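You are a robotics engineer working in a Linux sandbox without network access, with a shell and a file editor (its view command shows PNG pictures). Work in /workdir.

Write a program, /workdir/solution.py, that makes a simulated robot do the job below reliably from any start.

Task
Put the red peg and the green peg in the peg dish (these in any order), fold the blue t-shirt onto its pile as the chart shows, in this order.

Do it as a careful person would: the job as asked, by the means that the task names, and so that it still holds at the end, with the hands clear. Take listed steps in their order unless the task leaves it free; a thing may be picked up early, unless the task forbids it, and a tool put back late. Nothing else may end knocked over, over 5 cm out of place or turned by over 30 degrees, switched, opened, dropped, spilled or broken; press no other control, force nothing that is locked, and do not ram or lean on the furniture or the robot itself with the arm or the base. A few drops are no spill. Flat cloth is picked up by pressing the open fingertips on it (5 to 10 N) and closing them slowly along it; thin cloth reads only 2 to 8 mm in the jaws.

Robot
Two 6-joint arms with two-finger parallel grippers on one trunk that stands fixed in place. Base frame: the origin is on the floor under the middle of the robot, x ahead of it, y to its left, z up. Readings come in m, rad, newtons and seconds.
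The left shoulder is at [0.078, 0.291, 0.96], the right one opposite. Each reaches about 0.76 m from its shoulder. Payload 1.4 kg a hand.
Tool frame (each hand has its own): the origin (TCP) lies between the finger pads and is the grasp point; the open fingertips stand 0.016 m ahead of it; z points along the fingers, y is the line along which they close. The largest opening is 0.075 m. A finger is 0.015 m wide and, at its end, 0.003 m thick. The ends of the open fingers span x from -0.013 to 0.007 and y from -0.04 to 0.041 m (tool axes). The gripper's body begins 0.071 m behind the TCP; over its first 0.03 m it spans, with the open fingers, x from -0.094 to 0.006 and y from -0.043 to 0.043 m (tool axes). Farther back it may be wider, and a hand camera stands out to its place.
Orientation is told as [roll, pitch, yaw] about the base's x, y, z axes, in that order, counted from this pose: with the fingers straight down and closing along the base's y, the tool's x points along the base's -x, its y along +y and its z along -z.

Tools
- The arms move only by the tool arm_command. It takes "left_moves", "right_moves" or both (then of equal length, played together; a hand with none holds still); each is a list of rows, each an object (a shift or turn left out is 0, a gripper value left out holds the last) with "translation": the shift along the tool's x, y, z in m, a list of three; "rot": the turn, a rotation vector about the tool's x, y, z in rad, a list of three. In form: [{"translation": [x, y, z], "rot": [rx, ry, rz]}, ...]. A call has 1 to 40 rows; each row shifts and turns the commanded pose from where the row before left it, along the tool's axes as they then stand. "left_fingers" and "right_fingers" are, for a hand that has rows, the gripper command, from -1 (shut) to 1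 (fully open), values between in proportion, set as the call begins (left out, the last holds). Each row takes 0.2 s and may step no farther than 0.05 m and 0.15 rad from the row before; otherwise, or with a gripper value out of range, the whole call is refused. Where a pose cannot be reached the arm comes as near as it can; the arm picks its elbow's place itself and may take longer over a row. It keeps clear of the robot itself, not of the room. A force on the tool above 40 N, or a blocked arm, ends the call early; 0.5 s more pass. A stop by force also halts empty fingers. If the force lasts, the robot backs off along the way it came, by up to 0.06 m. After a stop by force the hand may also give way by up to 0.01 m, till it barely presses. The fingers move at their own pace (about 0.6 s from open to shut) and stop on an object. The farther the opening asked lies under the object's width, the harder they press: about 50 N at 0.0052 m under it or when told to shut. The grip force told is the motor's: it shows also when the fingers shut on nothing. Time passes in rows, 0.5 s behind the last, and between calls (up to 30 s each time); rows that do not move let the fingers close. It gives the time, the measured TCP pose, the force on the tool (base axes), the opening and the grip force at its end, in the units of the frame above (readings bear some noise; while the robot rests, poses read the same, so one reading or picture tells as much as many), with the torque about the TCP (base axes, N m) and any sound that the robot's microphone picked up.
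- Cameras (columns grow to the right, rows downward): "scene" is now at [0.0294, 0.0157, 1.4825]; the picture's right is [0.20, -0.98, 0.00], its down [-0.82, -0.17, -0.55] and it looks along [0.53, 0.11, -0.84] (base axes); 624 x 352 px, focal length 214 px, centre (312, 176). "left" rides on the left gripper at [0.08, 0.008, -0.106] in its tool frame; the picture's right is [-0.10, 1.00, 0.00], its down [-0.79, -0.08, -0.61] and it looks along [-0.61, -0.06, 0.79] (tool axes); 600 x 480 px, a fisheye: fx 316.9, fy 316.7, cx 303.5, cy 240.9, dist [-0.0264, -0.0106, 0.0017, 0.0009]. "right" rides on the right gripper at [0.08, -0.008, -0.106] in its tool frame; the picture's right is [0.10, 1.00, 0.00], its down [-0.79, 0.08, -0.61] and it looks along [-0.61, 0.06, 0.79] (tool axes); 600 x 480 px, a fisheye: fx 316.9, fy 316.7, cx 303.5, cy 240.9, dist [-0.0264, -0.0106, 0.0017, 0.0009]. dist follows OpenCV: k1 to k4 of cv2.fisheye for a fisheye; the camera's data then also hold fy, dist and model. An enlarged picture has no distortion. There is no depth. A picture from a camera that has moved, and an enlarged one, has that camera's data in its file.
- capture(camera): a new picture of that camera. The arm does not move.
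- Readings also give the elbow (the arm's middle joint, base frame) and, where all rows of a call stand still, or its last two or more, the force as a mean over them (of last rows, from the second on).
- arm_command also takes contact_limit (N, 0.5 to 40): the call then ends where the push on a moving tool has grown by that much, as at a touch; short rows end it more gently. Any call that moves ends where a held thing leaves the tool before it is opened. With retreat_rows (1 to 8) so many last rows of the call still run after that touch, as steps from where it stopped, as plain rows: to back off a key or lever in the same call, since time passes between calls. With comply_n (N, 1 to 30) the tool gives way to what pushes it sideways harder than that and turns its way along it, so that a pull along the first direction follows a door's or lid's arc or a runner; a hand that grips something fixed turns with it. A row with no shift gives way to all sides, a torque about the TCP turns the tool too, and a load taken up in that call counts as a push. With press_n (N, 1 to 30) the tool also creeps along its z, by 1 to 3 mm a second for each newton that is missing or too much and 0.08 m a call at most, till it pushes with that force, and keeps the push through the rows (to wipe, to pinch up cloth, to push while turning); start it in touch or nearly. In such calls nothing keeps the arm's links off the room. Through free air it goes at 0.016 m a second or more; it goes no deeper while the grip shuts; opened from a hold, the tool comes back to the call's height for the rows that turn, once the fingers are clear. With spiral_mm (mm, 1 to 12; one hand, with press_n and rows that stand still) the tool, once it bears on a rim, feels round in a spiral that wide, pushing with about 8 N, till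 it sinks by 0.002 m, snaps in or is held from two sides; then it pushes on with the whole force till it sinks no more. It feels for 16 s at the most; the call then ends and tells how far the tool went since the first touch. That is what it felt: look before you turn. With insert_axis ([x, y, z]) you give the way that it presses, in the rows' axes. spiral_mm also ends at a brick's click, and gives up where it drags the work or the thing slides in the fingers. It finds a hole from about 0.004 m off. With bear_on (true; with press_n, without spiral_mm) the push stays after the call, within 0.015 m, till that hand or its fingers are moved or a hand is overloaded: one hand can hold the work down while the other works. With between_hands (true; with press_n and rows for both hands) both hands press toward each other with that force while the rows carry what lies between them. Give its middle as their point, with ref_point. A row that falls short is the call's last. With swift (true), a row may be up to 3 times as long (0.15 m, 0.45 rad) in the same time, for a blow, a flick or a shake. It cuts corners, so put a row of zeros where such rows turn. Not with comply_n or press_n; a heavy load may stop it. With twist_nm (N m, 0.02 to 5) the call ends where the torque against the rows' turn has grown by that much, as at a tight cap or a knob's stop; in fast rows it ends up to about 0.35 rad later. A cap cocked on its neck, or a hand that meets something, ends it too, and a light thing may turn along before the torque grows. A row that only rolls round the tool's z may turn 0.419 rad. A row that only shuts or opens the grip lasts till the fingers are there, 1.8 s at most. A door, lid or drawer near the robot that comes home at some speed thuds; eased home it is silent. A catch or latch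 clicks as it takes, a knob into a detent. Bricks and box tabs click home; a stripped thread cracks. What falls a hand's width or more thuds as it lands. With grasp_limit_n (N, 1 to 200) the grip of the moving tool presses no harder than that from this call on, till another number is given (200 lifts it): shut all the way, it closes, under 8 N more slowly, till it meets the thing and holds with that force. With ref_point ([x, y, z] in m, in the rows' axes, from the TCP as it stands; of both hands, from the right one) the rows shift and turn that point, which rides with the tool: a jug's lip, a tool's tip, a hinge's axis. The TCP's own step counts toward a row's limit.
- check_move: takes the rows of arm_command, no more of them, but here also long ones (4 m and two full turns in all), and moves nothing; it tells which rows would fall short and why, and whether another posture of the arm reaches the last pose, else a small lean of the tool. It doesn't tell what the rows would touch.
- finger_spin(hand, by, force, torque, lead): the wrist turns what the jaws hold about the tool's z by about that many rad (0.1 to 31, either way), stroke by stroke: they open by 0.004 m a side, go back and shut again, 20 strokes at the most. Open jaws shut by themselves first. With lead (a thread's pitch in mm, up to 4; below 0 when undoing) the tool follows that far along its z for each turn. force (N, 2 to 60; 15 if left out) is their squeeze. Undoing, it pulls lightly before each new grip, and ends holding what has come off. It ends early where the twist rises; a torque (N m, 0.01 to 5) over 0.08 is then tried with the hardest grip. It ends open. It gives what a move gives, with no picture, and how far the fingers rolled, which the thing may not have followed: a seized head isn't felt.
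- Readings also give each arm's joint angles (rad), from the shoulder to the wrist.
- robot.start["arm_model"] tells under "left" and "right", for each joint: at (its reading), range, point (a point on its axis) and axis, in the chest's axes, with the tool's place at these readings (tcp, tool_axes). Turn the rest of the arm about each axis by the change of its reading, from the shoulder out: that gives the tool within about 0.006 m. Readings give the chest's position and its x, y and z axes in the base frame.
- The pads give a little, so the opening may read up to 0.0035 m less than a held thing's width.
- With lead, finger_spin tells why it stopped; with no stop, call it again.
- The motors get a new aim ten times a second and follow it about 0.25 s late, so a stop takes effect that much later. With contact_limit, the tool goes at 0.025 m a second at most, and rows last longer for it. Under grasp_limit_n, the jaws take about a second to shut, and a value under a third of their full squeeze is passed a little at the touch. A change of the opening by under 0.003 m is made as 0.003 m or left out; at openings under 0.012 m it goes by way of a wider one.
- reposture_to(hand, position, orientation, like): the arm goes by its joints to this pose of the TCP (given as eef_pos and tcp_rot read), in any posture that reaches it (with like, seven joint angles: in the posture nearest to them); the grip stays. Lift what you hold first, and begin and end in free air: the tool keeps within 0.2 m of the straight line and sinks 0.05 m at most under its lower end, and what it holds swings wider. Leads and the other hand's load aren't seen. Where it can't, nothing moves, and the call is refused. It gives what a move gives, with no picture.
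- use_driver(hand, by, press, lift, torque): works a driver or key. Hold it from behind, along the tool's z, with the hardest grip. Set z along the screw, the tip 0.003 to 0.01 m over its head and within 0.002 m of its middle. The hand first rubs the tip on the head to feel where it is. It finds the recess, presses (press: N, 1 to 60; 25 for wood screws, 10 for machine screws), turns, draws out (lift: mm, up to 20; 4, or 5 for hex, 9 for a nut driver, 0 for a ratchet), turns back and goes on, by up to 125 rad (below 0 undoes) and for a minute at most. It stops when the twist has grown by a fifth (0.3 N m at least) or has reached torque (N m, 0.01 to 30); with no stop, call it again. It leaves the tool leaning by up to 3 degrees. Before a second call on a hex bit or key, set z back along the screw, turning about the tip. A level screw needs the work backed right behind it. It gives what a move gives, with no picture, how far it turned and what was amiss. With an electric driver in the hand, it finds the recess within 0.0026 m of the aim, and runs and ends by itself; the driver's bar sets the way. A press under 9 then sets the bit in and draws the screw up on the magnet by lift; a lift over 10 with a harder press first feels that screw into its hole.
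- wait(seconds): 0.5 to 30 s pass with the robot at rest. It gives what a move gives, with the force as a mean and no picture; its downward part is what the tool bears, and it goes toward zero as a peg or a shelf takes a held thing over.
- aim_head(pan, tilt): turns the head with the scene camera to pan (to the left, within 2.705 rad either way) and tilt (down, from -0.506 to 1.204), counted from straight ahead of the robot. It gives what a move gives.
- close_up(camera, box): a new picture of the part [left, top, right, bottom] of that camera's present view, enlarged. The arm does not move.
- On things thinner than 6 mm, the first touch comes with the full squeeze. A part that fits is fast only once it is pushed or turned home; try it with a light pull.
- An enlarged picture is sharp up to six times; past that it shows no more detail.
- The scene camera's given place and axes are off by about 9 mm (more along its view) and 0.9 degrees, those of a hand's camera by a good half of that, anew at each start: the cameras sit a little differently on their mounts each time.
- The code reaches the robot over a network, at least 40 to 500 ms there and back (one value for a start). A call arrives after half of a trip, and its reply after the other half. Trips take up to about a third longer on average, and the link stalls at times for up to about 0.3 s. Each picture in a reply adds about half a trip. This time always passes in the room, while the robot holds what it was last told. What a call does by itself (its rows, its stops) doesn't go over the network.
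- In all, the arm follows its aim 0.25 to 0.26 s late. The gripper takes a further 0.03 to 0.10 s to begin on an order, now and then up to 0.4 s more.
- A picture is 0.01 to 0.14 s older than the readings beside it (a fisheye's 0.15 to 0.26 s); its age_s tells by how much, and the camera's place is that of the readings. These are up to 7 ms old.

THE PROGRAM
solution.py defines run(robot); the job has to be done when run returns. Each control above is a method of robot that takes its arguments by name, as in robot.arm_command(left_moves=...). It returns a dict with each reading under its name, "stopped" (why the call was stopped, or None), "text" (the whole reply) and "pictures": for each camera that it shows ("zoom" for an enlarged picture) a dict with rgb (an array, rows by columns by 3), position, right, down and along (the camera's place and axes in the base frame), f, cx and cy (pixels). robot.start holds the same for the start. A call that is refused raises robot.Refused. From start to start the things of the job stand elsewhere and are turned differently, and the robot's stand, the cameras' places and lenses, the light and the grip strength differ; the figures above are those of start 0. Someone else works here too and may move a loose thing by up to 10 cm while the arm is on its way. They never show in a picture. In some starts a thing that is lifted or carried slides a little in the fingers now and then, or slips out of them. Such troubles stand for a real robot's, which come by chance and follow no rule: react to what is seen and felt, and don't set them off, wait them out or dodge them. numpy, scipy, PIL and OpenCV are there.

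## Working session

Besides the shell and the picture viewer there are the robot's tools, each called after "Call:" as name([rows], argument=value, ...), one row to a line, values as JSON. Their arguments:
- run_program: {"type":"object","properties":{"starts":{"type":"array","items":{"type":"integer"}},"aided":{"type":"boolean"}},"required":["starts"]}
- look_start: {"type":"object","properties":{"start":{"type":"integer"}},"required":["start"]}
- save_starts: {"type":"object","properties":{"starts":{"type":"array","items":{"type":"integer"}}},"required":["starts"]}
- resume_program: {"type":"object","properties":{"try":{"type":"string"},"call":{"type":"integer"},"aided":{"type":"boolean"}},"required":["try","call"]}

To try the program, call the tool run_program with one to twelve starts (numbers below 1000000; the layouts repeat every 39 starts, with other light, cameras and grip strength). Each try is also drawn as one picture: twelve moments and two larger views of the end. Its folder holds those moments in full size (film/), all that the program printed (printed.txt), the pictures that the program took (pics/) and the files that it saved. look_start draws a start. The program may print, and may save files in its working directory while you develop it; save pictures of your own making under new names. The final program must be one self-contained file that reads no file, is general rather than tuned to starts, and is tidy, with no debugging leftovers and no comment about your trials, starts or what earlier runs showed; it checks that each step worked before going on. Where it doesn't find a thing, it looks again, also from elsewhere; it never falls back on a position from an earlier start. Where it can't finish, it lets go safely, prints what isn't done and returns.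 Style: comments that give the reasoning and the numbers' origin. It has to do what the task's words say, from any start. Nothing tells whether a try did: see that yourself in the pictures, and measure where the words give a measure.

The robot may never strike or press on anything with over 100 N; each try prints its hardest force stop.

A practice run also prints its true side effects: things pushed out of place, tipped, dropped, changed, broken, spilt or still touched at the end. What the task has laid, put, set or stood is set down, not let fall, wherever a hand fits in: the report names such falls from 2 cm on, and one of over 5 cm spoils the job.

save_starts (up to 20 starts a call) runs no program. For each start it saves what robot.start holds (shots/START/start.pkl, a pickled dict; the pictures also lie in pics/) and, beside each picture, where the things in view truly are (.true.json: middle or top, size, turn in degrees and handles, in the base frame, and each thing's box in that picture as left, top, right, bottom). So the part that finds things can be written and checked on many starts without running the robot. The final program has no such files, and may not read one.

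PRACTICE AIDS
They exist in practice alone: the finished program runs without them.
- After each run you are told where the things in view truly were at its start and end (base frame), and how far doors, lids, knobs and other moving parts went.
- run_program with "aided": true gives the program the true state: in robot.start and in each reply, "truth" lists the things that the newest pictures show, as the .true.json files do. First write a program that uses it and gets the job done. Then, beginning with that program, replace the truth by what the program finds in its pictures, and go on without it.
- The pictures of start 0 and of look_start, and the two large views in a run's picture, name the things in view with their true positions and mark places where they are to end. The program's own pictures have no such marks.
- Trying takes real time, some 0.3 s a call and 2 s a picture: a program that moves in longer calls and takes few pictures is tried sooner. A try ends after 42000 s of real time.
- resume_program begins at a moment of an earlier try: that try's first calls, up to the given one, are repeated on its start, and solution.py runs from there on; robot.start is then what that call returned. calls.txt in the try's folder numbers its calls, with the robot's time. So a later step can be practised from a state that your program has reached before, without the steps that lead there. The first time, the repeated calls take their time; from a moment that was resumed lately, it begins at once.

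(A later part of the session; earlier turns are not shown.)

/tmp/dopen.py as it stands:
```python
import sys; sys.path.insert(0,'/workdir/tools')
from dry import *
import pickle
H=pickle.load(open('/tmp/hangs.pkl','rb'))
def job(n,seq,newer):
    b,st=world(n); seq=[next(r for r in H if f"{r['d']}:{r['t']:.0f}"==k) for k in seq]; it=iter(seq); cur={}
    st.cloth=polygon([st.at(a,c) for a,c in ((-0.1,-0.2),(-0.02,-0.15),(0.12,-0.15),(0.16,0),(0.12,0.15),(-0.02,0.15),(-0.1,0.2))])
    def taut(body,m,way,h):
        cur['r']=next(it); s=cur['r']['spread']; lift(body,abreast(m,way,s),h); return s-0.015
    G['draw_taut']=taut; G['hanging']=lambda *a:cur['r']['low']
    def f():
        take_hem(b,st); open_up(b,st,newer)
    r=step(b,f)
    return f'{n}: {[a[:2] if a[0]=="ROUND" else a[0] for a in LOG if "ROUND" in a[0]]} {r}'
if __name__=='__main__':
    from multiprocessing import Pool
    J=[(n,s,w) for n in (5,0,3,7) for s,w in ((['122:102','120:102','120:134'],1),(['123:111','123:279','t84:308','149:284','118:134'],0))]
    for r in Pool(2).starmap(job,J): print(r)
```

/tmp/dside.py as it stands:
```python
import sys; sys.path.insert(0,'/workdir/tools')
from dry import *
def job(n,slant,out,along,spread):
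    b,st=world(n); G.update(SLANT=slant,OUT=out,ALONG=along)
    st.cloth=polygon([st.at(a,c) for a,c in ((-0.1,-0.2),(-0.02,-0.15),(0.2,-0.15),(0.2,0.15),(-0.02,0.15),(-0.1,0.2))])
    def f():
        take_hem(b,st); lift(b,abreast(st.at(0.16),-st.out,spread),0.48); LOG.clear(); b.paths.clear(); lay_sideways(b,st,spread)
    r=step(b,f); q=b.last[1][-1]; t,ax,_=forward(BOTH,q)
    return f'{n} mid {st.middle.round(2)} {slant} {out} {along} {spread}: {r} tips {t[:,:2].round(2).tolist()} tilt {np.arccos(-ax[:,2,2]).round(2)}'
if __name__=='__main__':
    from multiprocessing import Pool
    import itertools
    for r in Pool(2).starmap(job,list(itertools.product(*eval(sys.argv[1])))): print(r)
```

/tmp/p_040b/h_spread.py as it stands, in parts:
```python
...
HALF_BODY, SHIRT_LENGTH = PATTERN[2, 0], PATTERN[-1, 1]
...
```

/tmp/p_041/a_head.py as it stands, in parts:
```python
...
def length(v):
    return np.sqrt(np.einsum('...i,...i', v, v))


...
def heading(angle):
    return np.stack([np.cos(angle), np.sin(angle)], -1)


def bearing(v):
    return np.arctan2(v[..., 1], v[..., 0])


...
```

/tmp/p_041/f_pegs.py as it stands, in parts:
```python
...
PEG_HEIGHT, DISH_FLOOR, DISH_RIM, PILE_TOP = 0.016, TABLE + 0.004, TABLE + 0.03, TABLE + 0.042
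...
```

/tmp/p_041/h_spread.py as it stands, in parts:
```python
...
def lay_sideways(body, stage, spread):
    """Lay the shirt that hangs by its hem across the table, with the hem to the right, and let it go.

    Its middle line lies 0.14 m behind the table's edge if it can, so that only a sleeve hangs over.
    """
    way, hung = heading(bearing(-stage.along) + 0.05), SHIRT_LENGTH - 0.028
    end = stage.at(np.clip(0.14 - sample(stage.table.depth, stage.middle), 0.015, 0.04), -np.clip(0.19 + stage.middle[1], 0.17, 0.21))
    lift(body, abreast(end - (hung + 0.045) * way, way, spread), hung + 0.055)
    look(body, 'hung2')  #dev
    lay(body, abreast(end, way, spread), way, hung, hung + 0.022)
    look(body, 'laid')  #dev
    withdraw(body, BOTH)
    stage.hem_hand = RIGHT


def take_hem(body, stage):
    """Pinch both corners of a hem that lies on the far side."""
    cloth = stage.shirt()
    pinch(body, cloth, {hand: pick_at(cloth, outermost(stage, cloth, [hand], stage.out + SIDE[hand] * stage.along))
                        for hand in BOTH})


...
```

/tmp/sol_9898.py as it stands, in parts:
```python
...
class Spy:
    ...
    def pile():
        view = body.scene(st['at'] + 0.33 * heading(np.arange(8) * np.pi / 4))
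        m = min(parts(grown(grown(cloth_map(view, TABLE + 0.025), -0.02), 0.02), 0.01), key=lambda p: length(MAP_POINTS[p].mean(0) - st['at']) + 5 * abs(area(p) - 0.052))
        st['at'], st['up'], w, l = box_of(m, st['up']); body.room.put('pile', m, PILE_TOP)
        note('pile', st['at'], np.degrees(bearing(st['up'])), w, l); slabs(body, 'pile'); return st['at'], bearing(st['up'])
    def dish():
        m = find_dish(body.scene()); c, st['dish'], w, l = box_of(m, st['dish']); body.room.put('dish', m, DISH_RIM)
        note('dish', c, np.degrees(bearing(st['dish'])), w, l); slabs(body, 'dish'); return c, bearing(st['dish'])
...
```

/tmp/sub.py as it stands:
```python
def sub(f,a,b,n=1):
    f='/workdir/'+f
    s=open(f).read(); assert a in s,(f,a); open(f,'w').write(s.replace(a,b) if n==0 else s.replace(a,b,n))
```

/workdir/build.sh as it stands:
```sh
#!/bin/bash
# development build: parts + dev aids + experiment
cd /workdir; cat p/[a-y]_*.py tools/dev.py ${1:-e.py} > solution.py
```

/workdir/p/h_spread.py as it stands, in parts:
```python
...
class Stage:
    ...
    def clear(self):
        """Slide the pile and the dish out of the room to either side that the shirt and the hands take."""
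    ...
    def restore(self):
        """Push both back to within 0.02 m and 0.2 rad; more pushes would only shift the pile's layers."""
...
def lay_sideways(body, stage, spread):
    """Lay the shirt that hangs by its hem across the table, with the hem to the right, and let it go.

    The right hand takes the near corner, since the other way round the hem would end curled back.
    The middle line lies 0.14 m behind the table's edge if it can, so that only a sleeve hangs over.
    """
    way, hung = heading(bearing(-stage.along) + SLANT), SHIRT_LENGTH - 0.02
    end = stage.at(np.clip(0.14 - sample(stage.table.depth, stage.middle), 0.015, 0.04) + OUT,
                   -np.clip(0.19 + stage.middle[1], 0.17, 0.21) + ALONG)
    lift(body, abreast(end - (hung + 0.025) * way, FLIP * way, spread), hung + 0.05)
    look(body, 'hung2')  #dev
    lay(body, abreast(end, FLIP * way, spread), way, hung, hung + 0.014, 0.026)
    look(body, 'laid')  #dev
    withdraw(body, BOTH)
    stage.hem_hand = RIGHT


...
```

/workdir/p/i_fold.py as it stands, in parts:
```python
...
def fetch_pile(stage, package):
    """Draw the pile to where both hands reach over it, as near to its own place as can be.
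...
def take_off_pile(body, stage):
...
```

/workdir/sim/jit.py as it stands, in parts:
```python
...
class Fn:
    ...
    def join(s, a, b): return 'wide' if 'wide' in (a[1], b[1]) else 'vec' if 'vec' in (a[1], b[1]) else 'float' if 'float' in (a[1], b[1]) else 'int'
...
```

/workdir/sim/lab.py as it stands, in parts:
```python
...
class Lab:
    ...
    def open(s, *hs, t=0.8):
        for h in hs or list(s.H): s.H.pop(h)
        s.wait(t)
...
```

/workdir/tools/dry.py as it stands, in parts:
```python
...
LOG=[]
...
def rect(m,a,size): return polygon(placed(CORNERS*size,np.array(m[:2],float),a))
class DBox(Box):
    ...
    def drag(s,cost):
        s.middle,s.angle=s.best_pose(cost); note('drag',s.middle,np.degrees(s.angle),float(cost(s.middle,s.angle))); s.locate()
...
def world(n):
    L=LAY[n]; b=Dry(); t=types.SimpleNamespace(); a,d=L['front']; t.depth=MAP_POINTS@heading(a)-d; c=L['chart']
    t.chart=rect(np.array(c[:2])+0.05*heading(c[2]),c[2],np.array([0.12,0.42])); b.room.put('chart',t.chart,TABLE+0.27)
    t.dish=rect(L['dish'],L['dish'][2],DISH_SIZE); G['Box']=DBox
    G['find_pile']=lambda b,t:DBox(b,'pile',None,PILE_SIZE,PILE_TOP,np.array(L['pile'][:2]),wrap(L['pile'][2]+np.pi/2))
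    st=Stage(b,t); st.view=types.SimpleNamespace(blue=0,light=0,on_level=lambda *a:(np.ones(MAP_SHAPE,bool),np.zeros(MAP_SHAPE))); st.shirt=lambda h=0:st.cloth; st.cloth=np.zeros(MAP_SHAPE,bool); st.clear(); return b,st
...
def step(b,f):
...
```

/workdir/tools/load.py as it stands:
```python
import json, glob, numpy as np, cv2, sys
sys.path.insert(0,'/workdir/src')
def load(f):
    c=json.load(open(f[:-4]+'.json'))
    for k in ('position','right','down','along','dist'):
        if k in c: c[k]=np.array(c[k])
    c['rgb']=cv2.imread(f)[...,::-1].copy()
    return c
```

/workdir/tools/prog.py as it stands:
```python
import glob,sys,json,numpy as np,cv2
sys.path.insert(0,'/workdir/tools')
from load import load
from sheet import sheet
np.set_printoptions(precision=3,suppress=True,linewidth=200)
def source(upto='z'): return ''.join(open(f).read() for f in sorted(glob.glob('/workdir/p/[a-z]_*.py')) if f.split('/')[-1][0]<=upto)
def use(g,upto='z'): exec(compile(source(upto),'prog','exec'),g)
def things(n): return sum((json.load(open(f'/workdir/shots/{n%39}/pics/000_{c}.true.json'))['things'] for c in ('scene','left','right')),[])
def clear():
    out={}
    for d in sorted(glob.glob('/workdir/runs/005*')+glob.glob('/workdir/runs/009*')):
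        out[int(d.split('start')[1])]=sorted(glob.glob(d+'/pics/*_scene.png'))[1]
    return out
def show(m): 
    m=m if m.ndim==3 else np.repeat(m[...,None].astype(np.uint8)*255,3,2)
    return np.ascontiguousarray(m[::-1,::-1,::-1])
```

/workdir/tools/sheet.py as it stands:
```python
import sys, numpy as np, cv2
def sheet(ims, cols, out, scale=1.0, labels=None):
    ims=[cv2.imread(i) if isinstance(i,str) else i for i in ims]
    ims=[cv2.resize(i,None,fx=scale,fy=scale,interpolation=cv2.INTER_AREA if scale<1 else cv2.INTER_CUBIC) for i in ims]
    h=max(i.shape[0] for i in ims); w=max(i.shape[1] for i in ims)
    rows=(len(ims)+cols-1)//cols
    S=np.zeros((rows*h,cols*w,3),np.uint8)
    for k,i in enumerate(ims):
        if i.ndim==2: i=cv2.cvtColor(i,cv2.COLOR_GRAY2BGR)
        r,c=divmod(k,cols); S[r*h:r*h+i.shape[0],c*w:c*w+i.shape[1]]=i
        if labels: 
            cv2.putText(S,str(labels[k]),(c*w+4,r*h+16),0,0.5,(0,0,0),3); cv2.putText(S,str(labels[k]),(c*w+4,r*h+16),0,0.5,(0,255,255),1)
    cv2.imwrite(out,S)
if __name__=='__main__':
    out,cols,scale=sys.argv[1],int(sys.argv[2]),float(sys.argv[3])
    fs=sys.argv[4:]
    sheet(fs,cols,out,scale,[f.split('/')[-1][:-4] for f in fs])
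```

```bash
cd /workdir; python - <<'EOF'
import sys; sys.path.insert(0,'/tmp')
from sub import sub
sub('p/h_spread.py',"way, hung = heading(bearing(-stage.along) + SLANT), SHIRT_LENGTH - 0.02","way, hung = heading(bearing(-stage.along) + 0.05), SHIRT_LENGTH - 0.02")
sub('p/h_spread.py',"0.015, 0.04) + OUT,","0.015, 0.04),")
sub('p/h_spread.py',"0.17, 0.21) + ALONG)","0.17, 0.21))")
EOF
sed -i 's/take_hem/take_far_end/' /tmp/dside.py /tmp/dopen.py
sed -i 's/def job(n,slant,out,along,spread)/def job(n,flip,spread)/; s/G.update(SLANT=slant,OUT=out,ALONG=along)/G.update(FLIP=flip)/; s/{slant} {out} {along} {spread}/{flip} {spread}/' /tmp/dside.py
sed -i 's/b,st=world(n); seq/G.update(FLIP=-1); b,st=world(n); seq/' /tmp/dopen.py
time python /tmp/dside.py "((5,0,3,7,12,4,8,20),(-1,1),(0.27,))"
```

```text
5 mid [0.38 0.  ] -1 0.27: . . . . gap  min 21 [] tips [[0.53, -0.18], [0.26, -0.2]] tilt [0.76 0.32]
5 mid [0.38 0.  ] 1 0.27: . . . . gap  min 32 [] tips [[0.26, -0.2], [0.53, -0.18]] tilt [0.54 0.18]
0 mid [0.47 0.  ] -1 0.27: . . . . gap  min 19 [] tips [[0.64, -0.18], [0.37, -0.2]] tilt [1.2  0.54]
0 mid [0.47 0.  ] 1 0.27: 27 11 . . gap  min 34 [] tips [[0.37, -0.2], [0.64, -0.18]] tilt [0.63 0.79]
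3 mid [0.38 0.06] -1 0.27: 22 . . . gap  min 18 [] tips [[0.53, -0.14], [0.26, -0.16]] tilt [0.67 0.44]
3 mid [0.38 0.06] 1 0.27: . . . . gap  min 23 [] tips [[0.26, -0.16], [0.53, -0.14]] tilt [0.12 0.47]
7 mid [0.44 0.  ] -1 0.27: . . . . gap  min 18 [] tips [[0.61, -0.18], [0.34, -0.2]] tilt [1.09 0.51]
7 mid [0.44 0.  ] 1 0.27: . . . . gap  min 26 [] tips [[0.34, -0.2], [0.61, -0.18]] tilt [0.13 0.63]
12 mid [0.38 0.  ] -1 0.27: . . . . gap  min 24 [] tips [[0.53, -0.18], [0.26, -0.2]] tilt [0.82 0.39]
12 mid [0.38 0.  ] 1 0.27: . . . . gap  min 34 [] tips [[0.26, -0.2], [0.53, -0.18]] tilt [0.49 0.2 ]
4 mid [0.39 0.  ] -1 0.27: . . . . gap  min 20 [] tips [[0.56, -0.18], [0.29, -0.2]] tilt [0.85 0.29]
4 mid [0.39 0.  ] 1 0.27: . . . . gap  min 36 [] tips [[0.29, -0.2], [0.56, -0.18]] tilt [0.25 0.39]
8 mid [0.38 0.02] -1 0.27: . . . . gap  min 29 [] tips [[0.53, -0.18], [0.26, -0.2]] tilt [0.8  0.61]
8 mid [0.38 0.02] 1 0.27: . . . . gap  min 17 [] tips [[0.26, -0.2], [0.53, -0.18]] tilt [0.05 0.62]
20 mid [0.38 0.  ] -1 0.27: . . . . gap  min 21 [] tips [[0.53, -0.18], [0.26, -0.2]] tilt [0.76 0.32]
20 mid [0.38 0.  ] 1 0.27: . . . . gap  min 32 [] tips [[0.26, -0.2], [0.53, -0.18]] tilt [0.54 0.18]
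real	0m12.395s
user	0m20.863s
sys	0m0.549s
```

```bash
cd /workdir; time python tools/dry.py tfhrp "(0.07,)" 5 4 12 0 | cut -c1-420
```

```text
5 x 0.38 y 0.00 a -0.0 hem 0 skew 0.07: . . . . . . gap 136 min 122 [(5, np.float64(0.0)), (-175, np.float64(0.0))] | . . . . . gap 92 min 96 [(5, np.float64(0.0)), (134, np.float64(0.45))] | . . . . . gap 24 min 18 [(122, np.float64(0.45)), (53, np.float64(0.15))] | . . . . gap  min 302 [] | [1.0, 0.1] | . . . . . . gap 25 min 25 [(-1, np.float64(0.3)), (179, np.float64(0.38))] | [[0.39, -0.17, 7.54, 0.01]]
5 x 0.38 y 0.00 a -0.0 hem 1 skew -0.07: . . . . . . gap 136 min 122 [(175, np.float64(0.0)), (-5, np.float64(0.0))] | . . . . . gap 92 min 96 [(175, np.float64(0.0)), (46, np.float64(0.45))] | . . . . . gap 24 min 18 [(58, np.float64(0.45)), (127, np.float64(0.15))] | . . . . gap  min 347 [] | [1.0, 0.04] | . . . . . . gap 25 min 25 [(-1, np.float64(0.3)), (179, np.float64(0.38))] | [[0.39, -0.17, 7.54, 0.01]]
4 x 0.39 y 0.00 a -0.0 hem 0 skew 0.07: . . . . . . gap 137 min 125 [(5, np.float64(0.0)), (-175, np.float64(0.0))] | . . . . . gap 94 min 98 [(5, np.float64(0.0)), (126, np.float64(0.45))] | . . . . . gap 25 min 18 [(119, np.float64(0.45)), (50, np.float64(0.15))] | . . . . gap  min 302 [] | [1.0, 0.1] | . . . . . . gap 25 min 25 [(-1, np.float64(0.3)), (179, np.float64(0.38))] | [[0.4, -0.16, 6.19, 0.01]]
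4 x 0.39 y 0.00 a -0.0 hem 1 skew -0.07: . . . . . . gap 136 min 125 [(175, np.float64(0.0)), (-5, np.float64(0.0))] | . . . . . gap 95 min 97 [(175, np.float64(0.0)), (58, np.float64(0.45))] | . . . . . gap 25 min 18 [(61, np.float64(0.45)), (130, np.float64(0.15))] | . . . . gap  min 353 [] | [1.0, 0.04] | . . . . . . gap 25 min 25 [(-1, np.float64(0.3)), (179, np.float64(0.38))] | [[0.4, -0.16, 6.19, 0.01]]
12 x 0.38 y 0.00 a -0.0 hem 0 skew 0.07: . . . . . . gap 136 min 122 [(5, np.float64(0.0)), (-175, np.float64(0.0))] | . . . . . gap 92 min 97 [(5, np.float64(0.0)), (134, np.float64(0.45))] | . . . . . gap 24 min 18 [(122, np.float64(0.45)), (53, np.float64(0.15))] | . . . . gap  min 302 [] | [1.0, 0.1] | . . . . . . gap 25 min 25 [(-1, np.float64(0.3)), (179, np.float64(0.38))] | [[0.41, -0.12, 7.0, 0.0]]
12 x 0.38 y 0.00 a -0.0 hem 1 skew -0.07: . . . . . . gap 136 min 60 [(175, np.float64(0.0)), (-5, np.float64(0.0))] | . . . . . gap 121 min 118 [(175, np.float64(0.0)), (-171, np.float64(0.3))] | . 13 9 . . gap 25 min 18 [(48, np.float64(0.45)), (124, np.float64(0.0))] | . . . . gap  min 336 [] | [1.0, 0.04] | . . . . . . gap 25 min 25 [(-1, np.float64(0.3)), (179, np.float64(0.38))] | [[0.41, -0.12, 7.0, 0.0]]
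0 x 0.47 y 0.00 a -0.0 hem 0 skew 0.07: . . . . . . gap 159 min 157 [(-179, np.float64(0.0)), (-12, np.float64(0.08))] | . . . . . gap 158 min 156 [(-169, np.float64(0.3)), (126, np.float64(0.68))] | . . 11 . . gap 6 min 8 [(138, np.float64(0.52)), (40, np.float64(0.38))] | . . . . gap  min 367 [] | [1.0, 0.08] | . . . . . . gap 45 min 48 [(5, np.float64(0.53)), (175, np.float64(0.53))] | [[0.49, -0.23, 7.73, 0.08]]
0 x 0.47 y 0.00 a -0.0 hem 1 skew -0.07: . . . . . . gap 167 min 166 [(-1, np.float64(0.0)), (-172, np.float64(0.15))] | . . . . . gap 158 min 152 [(-11, np.float64(0.3)), (54, np.float64(0.68))] | . . 10 . . gap 6 min 8 [(42, np.float64(0.53)), (140, np.float64(0.38))] | . . . . gap  min 367 [] | [1.0, 0.08] | . . . . . . gap 45 min 48 [(5, np.float64(0.53)), (175, np.float64(0.53))] | [[0.49, -0.23, 7.73, 0.08]]
real	0m28.971s
user	0m49.946s
sys	0m0.643s
```

```bash
cd /workdir; cat > /tmp/dpush.py <<'EOF'
import sys; sys.path.insert(0,'/workdir/tools')
from dry import *
import dry
RealBox=DBox.__mro__[1]
def job(n):
    b,st=world(n); DBox.push=RealBox.push
    st.cloth=rect([0.39,0.11],0,np.array([0.215,0.19])); fetch_pile(st,st.cloth); st.pile.top=PILE_TOP+0.025
    out=[step(b,lambda:st.restore()), str([(a[1],a[3],round(a[7],2),'h',int(a[13]),round(a[15],3)) for a in LOG if a[0]=='push']), str((st.pile.middle-st.pile.home[0]).round(3))]
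    b,st=world(n) if False else (b,st)
    fetch_pile(st,st.cloth); out.append('OFF '+step(b,lambda:take_off_pile(b,st)))
    DBox.push=lambda s,cost,free:s.drag(cost)
    return f'{n} '+' | '.join(out)
if __name__=='__main__':
    from multiprocessing import Pool
    for r in Pool(2).map(job,[int(a) for a in sys.argv[1:]]): print(r)
EOF
time python /tmp/dpush.py 4 19 25 5 8 9 11 13 14 15 16 17 | cut -c1-400; time python /tmp/dopen.py | cut -c1-400
```

```text
4 . . . . . . . . . . . . gap  min 270 [] | [('pile', 3, np.float64(0.17), 'h', 1, np.float64(0.075)), ('pile', 3, np.float64(0.1), 'h', 1, np.float64(0.075)), ('pile', 1, np.float64(0.02), 'h', 1, np.float64(0.075))] | [-0.017  0.   ] | OFF . . . . . . gap 261 min 246 [(37, np.float64(0.45))]
19 . . . . . . . . gap  min 275 [] | [('pile', 3, np.float64(0.17), 'h', 1, np.float64(0.075)), ('pile', 3, np.float64(0.13), 'h', 1, np.float64(0.075))] | [-0.015 -0.006] | OFF . . . . . . gap 253 min 227 [(34, np.float64(0.45))]
25 . . . . gap  min 283 [] | [('pile', 3, np.float64(0.17), 'h', 1, np.float64(0.075))] | [-0.019  0.015] | OFF . . . . . . gap 267 min 195 [(20, np.float64(0.45))]
5 . . . . gap  min 282 [] | [('pile', 3, np.float64(0.17), 'h', 1, np.float64(0.075))] | [-0.018  0.015] | OFF . . . . . . gap 264 min 217 [(20, np.float64(0.45))]
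8 . . . . gap  min 283 [] | [('pile', 3, np.float64(0.07), 'h', 1, np.float64(0.075))] | [-0.011  0.008] | OFF . . . . . . gap 265 min 226 [(33, np.float64(0.37))]
9 . . . . . . . . gap  min 285 [] | [('pile', 3, np.float64(0.22), 'h', 1, np.float64(0.075)), ('pile', 1, np.float64(0.07), 'h', 1, np.float64(0.075))] | [-0.008  0.015] | OFF . . . . . . gap 268 min 216 [(26, np.float64(0.38))]
11  gap  min 0 [] | [] | [ 0. -0.] | OFF . . . . . . gap 272 min 206 [(24, np.float64(0.45))]
13 . . . . . . . . gap  min 284 [] | [('pile', 3, np.float64(0.06), 'h', 1, np.float64(0.075)), ('pile', 1, np.float64(0.03), 'h', 1, np.float64(0.075))] | [-0.016 -0.   ] | OFF . . . . . . gap 267 min 201 [(20, np.float64(0.45))]
14 . . . . gap  min 309 [] | [('pile', 3, np.float64(0.07), 'h', 1, np.float64(0.075))] | [ 0.027 -0.003] | OFF . . . . . . gap 258 min 223 [(36, np.float64(0.45))]
15 . . . . gap  min 288 [] | [('pile', 3, np.float64(0.22), 'h', 1, np.float64(0.075))] | [-0.013  0.007] | OFF . . . . . . gap 264 min 214 [(21, np.float64(0.45))]
16 . . . . . . . . . . . . gap  min 300 []the dish is not back in its place | [('pile', 3, np.float64(0.22), 'h', 1, np.float64(0.075)), ('pile', 3, np.float64(0.13), 'h', 1, np.float64(0.075)), ('dish', 1, np.float64(0.22), 'h', 0, np.float64(0.075))] | [0.009 0.01 ] | OFF . . . . . . gap 260 min 212 [(11, np.float64(0.53))]
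17 . . . . . . . . . . . . . . . . gap  min 271 [] | [('pile', 3, np.float64(0.22), 'h', 1, np.float64(0.075)), ('pile', 3, np.float64(0.13), 'h', 1, np.float64(0.075)), ('pile', 0, np.float64(0.03), 'h', 1, np.float64(0.075)), ('dish', 2, np.float64(0.13), 'h', 0, np.float64(0.075))] | [0.007 0.017] | OFF . 9 . . . . gap 265 min 213 [(28, np.float64(0.38))]
None
None
None
None
real	0m16.661s
user	0m26.528s
sys	0m0.881s

real	0m20.562s
user	0m33.137s
sys	0m0.367s
```

```bash
cd /workdir; cat /tmp/dopen.py | tail -8; cat > /tmp/dpush2.py <<'EOF'
import sys; sys.path.insert(0,'/workdir/tools')
from dry import *
RealBox=DBox.__mro__[1]
DBox.push=RealBox.push
def job(n):
    LOG.clear(); b,st=world(n); f=lambda:str([(a[1][0],a[3],float(round(a[7],2)),'h',int(a[13])) for a in LOG if a[0]=='push'])
    out=[f(), str(st.dish.home[0].round(2))+str(st.dish.middle.round(2))]
    st.cloth=rect([0.39,0.11],0,np.array([0.215,0.19])); fetch_pile(st,st.cloth); st.pile.top=PILE_TOP+0.025
    out+=[step(b,lambda:st.restore()).replace('. ',''), f(), str(np.array([length(x.middle-x.home[0]) for x in (st.pile,st.dish)]).round(3))]
    return f'{n} '+' | '.join(out)
if __name__=='__main__':
    from multiprocessing import Pool
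    for r in Pool(2).map(job,[int(a) for a in sys.argv[1:]]): print(r)
EOF
time python /tmp/dpush2.py $(seq 0 21) 24 25 26 27 28 30 31 32 34 35 36 37 38 | cut -c1-300
```

```text
    def f():
        take_far_end(b,st); open_up(b,st,newer)
    r=step(b,f)
    return f'{n}: {[a[:2] if a[0]=="ROUND" else a[0] for a in LOG if "ROUND" in a[0]]} {r}'
if __name__=='__main__':
    from multiprocessing import Pool
    J=[(n,s,w) for n in (5,0,3,7) for s,w in ((['122:102','120:102','120:134'],1),(['123:111','123:279','t84:308','149:284','118:134'],0))]
    for r in Pool(2).starmap(job,J): print(r)
0 [('d', 0, 0.1, 'h', 0)] | [0.53 0.28][0.48 0.36] | gap  min 311 [] | [('p', 3, 0.22, 'h', 1), ('p', 3, 0.06, 'h', 1), ('d', 2, 0.1, 'h', 0)] | [0.013 0.   ]
1 [] | [0.45 0.46][0.45 0.46] | gap  min 288 [] | [('p', 3, 0.1, 'h', 1)] | [0.024 0.   ]
2 [] | [0.48 0.43][0.48 0.43] | gap  min 283 [] | [('p', 3, 0.17, 'h', 1)] | [0.008 0.   ]
3 [('d', 0, 0.17, 'h', 0), ('d', 0, 0.13, 'h', 0)] | [0.28 0.13][0.32 0.42] | gap  min 251 [] | [('p', 3, 0.22, 'h', 1), ('p', 3, 0.13, 'h', 1), ('d', 2, 0.17, 'h', 0), ('d', 2, 0.13, 'h', 0)] | [0.018 0.005]
4 [] | [0.45 0.4 ][0.45 0.4 ] | gap  min 270 [] | [('p', 3, 0.17, 'h', 1), ('p', 3, 0.1, 'h', 1), ('p', 1, 0.02, 'h', 1)] | [0.017 0.   ]
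5 [] | [0.48 0.43][0.48 0.43] | gap  min 282 [] | [('p', 3, 0.17, 'h', 1)] | [0.023 0.   ]
6 [] | [0.37 0.46][0.37 0.46] | gap  min 268 [] | [('p', 3, 0.17, 'h', 1), ('p', 3, 0.17, 'h', 1), ('p', 0, 0.03, 'h', 1)] | [0.017 0.   ]
7 [] | [0.46 0.35][0.46 0.35] | gap  min 290 [] | [('p', 3, 0.22, 'h', 1), ('p', 3, 0.07, 'h', 1)] | [0.012 0.   ]
8 [] | [0.25 0.53][0.25 0.53] | gap  min 283 [] | [('p', 3, 0.07, 'h', 1)] | [0.013 0.   ]
9 [] | [0.38 0.35][0.38 0.35] | gap  min 285 [] | [('p', 3, 0.22, 'h', 1), ('p', 1, 0.07, 'h', 1)] | [0.017 0.   ]
10 [] | [0.33 0.43][0.33 0.43] | gap  min 269 [] | [('p', 3, 0.17, 'h', 1), ('p', 0, 0.04, 'h', 1)] | [0.017 0.   ]
11 [] | [0.36 0.47][0.36 0.47] |  gap  min 0 [] | [] | [0. 0.]
12 [] | [0.3  0.39][0.3  0.39] |  gap  min 0 [] | [] | [0. 0.]
13 [] | [0.37 0.49][0.37 0.49] | gap  min 284 [] | [('p', 3, 0.06, 'h', 1), ('p', 1, 0.03, 'h', 1)] | [0.016 0.   ]
14 [] | [0.36 0.56][0.36 0.56] | gap  min 309 [] | [('p', 3, 0.07, 'h', 1)] | [0.027 0.   ]
15 [] | [0.48 0.33][0.48 0.33] | gap  min 288 [] | [('p', 3, 0.22, 'h', 1)] | [0.015 0.   ]
16 [('d', 3, 0.22, 'h', 0), ('d', 3, 0.07, 'h', 0)] | [0.4  0.11][0.48 0.39] | gap  min 266 [] | [('p', 3, 0.22, 'h', 1), ('p', 3, 0.13, 'h', 1), ('d', 1, 0.22, 'h', 0), ('d', 1, 0.06, 'h', 0)] | [0.014 0.018]
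17 [('d', 0, 0.13, 'h', 0)] | [0.48 0.23][0.48 0.36] | gap  min 271 [] | [('p', 3, 0.22, 'h', 1), ('p', 3, 0.13, 'h', 1), ('p', 0, 0.03, 'h', 1), ('d', 2, 0.13, 'h', 0)] | [0.018 0.   ]
18 [] | [0.38 0.53][0.38 0.53] |  gap  min 0 [] | [] | [0. 0.]
19 [] | [0.48 0.33][0.48 0.33] | gap  min 275 [] | [('p', 3, 0.17, 'h', 1), ('p', 3, 0.13, 'h', 1)] | [0.016 0.   ]
20 [('d', 0, 0.04, 'h', 0)] | [0.36 0.33][0.33 0.37] | gap  min 284 [] | [('p', 3, 0.22, 'h', 1), ('p', 3, 0.04, 'h', 1), ('d', 2, 0.02, 'h', 0)] | [0.015 0.018]
21 [] | [0.34 0.39][0.34 0.39] | 10 gap  min 260 [] | [('p', 1, 0.07, 'h', 1), ('p', 3, 0.06, 'h', 1)] | [0.018 0.   ]
24 [] | [0.53 0.53][0.53 0.53] | gap  min 313 [] | [('p', 3, 0.1, 'h', 1), ('p', 0, 0.1, 'h', 1)] | [0.018 0.   ]
25 [] | [0.43 0.43][0.43 0.43] | gap  min 283 [] | [('p', 3, 0.17, 'h', 1)] | [0.024 0.   ]
26 [] | [0.42 0.39][0.42 0.39] | gap  min 283 [] | [('p', 3, 0.13, 'h', 1), ('p', 1, 0.04, 'h', 1)] | [0.017 0.   ]
27 [] | [0.48 0.38][0.48 0.38] | gap  min 297 [] | [('p', 3, 0.22, 'h', 1), ('p', 1, 0.13, 'h', 1)] | [0.009 0.   ]
28 [] | [0.53 0.38][0.53 0.38] | gap  min 279 [] | [('p', 3, 0.17, 'h', 1), ('p', 3, 0.13, 'h', 1), ('p', 0, 0.07, 'h', 1)] | [0.011 0.   ]
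30 [('d', 0, 0.07, 'h', 0)] | [0.41 0.26][0.42 0.34] | gap  min 282 [] | [('p', 3, 0.22, 'h', 1), ('p', 3, 0.04, 'h', 1), ('d', 2, 0.06, 'h', 0)] | [0.017 0.018]
31 [] | [0.41 0.55][0.41 0.55] | gap  min 297 [] | [('p', 3, 0.22, 'h', 1), ('p', 1, 0.13, 'h', 1)] | [0.01 0.  ]
32 [] | [0.38 0.38][0.38 0.38] | gap  min 282 [] | [('p', 3, 0.22, 'h', 1)] | [0.004 0.   ]
34 [] | [0.53 0.5 ][0.53 0.5 ] | gap  min 170 [] | [('p', 0, 0.13, 'h', 0)] | [0.013 0.   ]
35 [] | [0.53 0.43][0.53 0.43] | gap  min 277 [] | [('p', 3, 0.17, 'h', 1), ('p', 3, 0.07, 'h', 1)] | [0.02 0.  ]
36 [('d', 0, 0.13, 'h', 0)] | [0.48 0.23][0.48 0.36] | gap  min 310 [] | [('p', 3, 0.22, 'h', 1), ('p', 3, 0.13, 'h', 1), ('d', 2, 0.13, 'h', 0)] | [0.015 0.   ]
37 [] | [0.43 0.38][0.43 0.38] | gap  min 296 [] | [('p', 3, 0.22, 'h', 1), ('p', 3, 0.02, 'h', 1)] | [0.017 0.   ]
38 [('d', 0, 0.07, 'h', 0)] | [0.43 0.28][0.43 0.35] | gap  min 293 [] | [('p', 3, 0.22, 'h', 1), ('p', 3, 0.02, 'h', 1), ('d', 2, 0.06, 'h', 0)] | [0.017 0.018]
real	0m25.247s
user	0m43.424s
sys	0m1.588s
```

```bash
cd /workdir; python /tmp/dopen.py 2>&1 | cut -c1-300; grep -n "print" tools/prog.py /tmp/pickle.py 2>/dev/null; ls /tmp/*.py | head -80
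```

```text
None
None
None
None
tools/prog.py:5:np.set_printoptions(precision=3,suppress=True,linewidth=200)
/tmp/a.py
/tmp/d2.py
/tmp/d3.py
/tmp/dbg.py
/tmp/dopen.py
/tmp/dpush.py
/tmp/dpush2.py
/tmp/dside.py
/tmp/e0.py
/tmp/e1.py
/tmp/e_keep.py
/tmp/e_peg.py
/tmp/ed.py
/tmp/ed1.py
/tmp/ed2.py
/tmp/ed3.py
/tmp/ed4.py
/tmp/ed5.py
/tmp/ed6.py
/tmp/ed7.py
/tmp/ed8.py
/tmp/ep.py
/tmp/f6.py
/tmp/fe.py
/tmp/fit.py
/tmp/fl3.py
/tmp/fl4.py
/tmp/flipk.py
/tmp/flipk2.py
/tmp/flow.py
/tmp/g.py
/tmp/gap.py
/tmp/h.py
/tmp/h2.py
/tmp/h_fold_017.py
/tmp/h_fold_foldline.py
/tmp/hg.py
/tmp/hp.py
/tmp/hs.py
/tmp/i_keep.py
/tmp/l2.py
/tmp/l3.py
/tmp/lay.py
/tmp/lies.py
/tmp/m.py
/tmp/mk.py
/tmp/new_h.py
/tmp/nk.py
/tmp/old.py
/tmp/peak.py
/tmp/pl.py
/tmp/pl2.py
/tmp/pnp.py
/tmp/pr.py
/tmp/reads.py
/tmp/s.py
/tmp/sh.py
/tmp/sol_10075.py
/tmp/sol_10225.py
/tmp/sol_10302.py
/tmp/sol_11253.py
/tmp/sol_11418.py
/tmp/sol_11493.py
/tmp/sol_11541.py
/tmp/sol_11736.py
/tmp/sol_11928.py
/tmp/sol_12177.py
/tmp/sol_12663.py
/tmp/sol_12748.py
/tmp/sol_12801.py
/tmp/sol_14069.py
/tmp/sol_14102.py
/tmp/sol_14170.py
/tmp/sol_15358.py
/tmp/sol_15433.py
/tmp/sol_15503.py
/tmp/sol_15558.py
/tmp/sol_16826.py
/tmp/sol_16905.py
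/tmp/sol_16920.py
```

```bash
cd /workdir; cat -A /tmp/dopen.py | cut -c1-200; grep -n "^def job\|^def step" tools/*.py
```

```text
import sys; sys.path.insert(0,'/workdir/tools')$
from dry import *$
import pickle$
H=pickle.load(open('/tmp/hangs.pkl','rb'))$
def job(n,seq,newer):$
    G.update(FLIP=-1); b,st=world(n); seq=[next(r for r in H if f"{r['d']}:{r['t']:.0f}"==k) for k in seq]; it=iter(seq); cur={}$
    st.cloth=polygon([st.at(a,c) for a,c in ((-0.1,-0.2),(-0.02,-0.15),(0.12,-0.15),(0.16,0),(0.12,0.15),(-0.02,0.15),(-0.1,0.2))])$
    def taut(body,m,way,h):$
        cur['r']=next(it); s=cur['r']['spread']; lift(body,abreast(m,way,s),h); return s-0.015$
    G['draw_taut']=taut; G['hanging']=lambda *a:cur['r']['low']$
    def f():$
        take_far_end(b,st); open_up(b,st,newer)$
    r=step(b,f)$
    return f'{n}: {[a[:2] if a[0]=="ROUND" else a[0] for a in LOG if "ROUND" in a[0]]} {r}'$
if __name__=='__main__':$
    from multiprocessing import Pool$
    J=[(n,s,w) for n in (5,0,3,7) for s,w in ((['122:102','120:102','120:134'],1),(['123:111','123:279','t84:308','149:284','118:134'],0))]$
    for r in Pool(2).starmap(job,J): print(r)$
tools/dry.py:49:def step(b,f):
```

```bash
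cd /workdir; sed -i 's/((-0.1,-0.2),(-0.02,-0.15),(0.12,-0.15),(0.16,0),(0.12,0.15),(-0.02,0.15),(-0.1,0.2))/((-0.1,-0.2),(-0.02,-0.15),(0.17,-0.15),(0.17,0.15),(-0.02,0.15),(-0.1,0.2))/; s/it=iter(seq)/import itertools; it=itertools.cycle(seq)/' /tmp/dopen.py; python /tmp/dopen.py 2>&1 | cut -c1-330
```

```text
5: [('ROUND', 'swap'), 'ROUND cuffs newer', 'ROUND end newer'] . . . . . . . . . . . . . . . . . . . . . gap 155 353 155 min 21 [(99, np.float64(0.15)), (81, np.float64(0.15))]
5: [('ROUND', 'diagonal'), ('ROUND', 'diagonal'), ('ROUND', 'swap'), 'ROUND cuffs newer', 'ROUND end newer'] . . . . . . . . . . . . . . . . . . . . . . . . . . . . . . . . . . . gap 155 316 235 257 155 min 27 [(99, np.float64(0.15)), (81, np.float64(0.15))]
0: [('ROUND', 'swap'), 'ROUND cuffs newer', 'ROUND end newer'] . . . . . . . . . . . . . . . . . . . . . gap 129 262 129 min 20 [(91, np.float64(0.45)), (89, np.float64(0.45))]
0: [('ROUND', 'diagonal'), ('ROUND', 'diagonal'), ('ROUND', 'swap'), 'ROUND cuffs newer', 'ROUND end newer'] . . . . . . . . . . . . . . . . . . . . . . . . . . . . . . . . . . . gap 129 230 199 306 129 min 27 [(91, np.float64(0.45)), (89, np.float64(0.45))]
3: [('ROUND', 'swap'), 'ROUND cuffs newer', 'ROUND end newer'] . . . . . . . . . . . . . . . . . . . . . gap 152 345 152 min 19 [(99, np.float64(0.07)), (81, np.float64(0.3))]
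3: [('ROUND', 'diagonal'), ('ROUND', 'diagonal'), ('ROUND', 'swap'), 'ROUND cuffs newer', 'ROUND end newer'] . . . . . . . . . . . . . . . . . . . . . . . . . . . . . . . . . . . gap 152 308 173 203 152 min 21 [(99, np.float64(0.07)), (81, np.float64(0.3))]
7: [('ROUND', 'swap'), 'ROUND cuffs newer', 'ROUND end newer'] . . . . . . . . . . . . . . . . . . . . . gap 143 328 143 min 20 [(99, np.float64(0.38)), (81, np.float64(0.38))]
7: [('ROUND', 'diagonal'), ('ROUND', 'diagonal'), ('ROUND', 'swap'), 'ROUND cuffs newer', 'ROUND end newer'] . . . . . . . . . . . . . . . . . . . . . . . . . . . . . . . . . . . gap 143 293 260 341 143 min 20 [(99, np.float64(0.38)), (81, np.float64(0.38))]
```

```bash
cd /workdir; grep -q "^FLIP" e.py || sed -i '2i FLIP = 1 if START in (197, 213, 223, 230) else -1' e.py; sed -i "1s/END = [0-9]*/END = $(( $(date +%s) + 10500 ))/" e.py; ./build.sh; head -3 e.py; python -c "import ast;ast.parse(open('solution.py').read())"; python -m pyflakes solution.py 2>/dev/null | head; rm -rf /tmp/p_042; cp -r p /tmp/p_042; df -h /workdir | tail -1; ls runs | tail -3
```

```text
END = 1798597172; PEEK, CAP = False, (END - _T0) / 60 - 15
FLIP = 1 if START in (197, 213, 223, 230) else -1
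import types
/dev/vda        252G  7.1G   75G   9% /
041_start186
041_start192
041_start193
```

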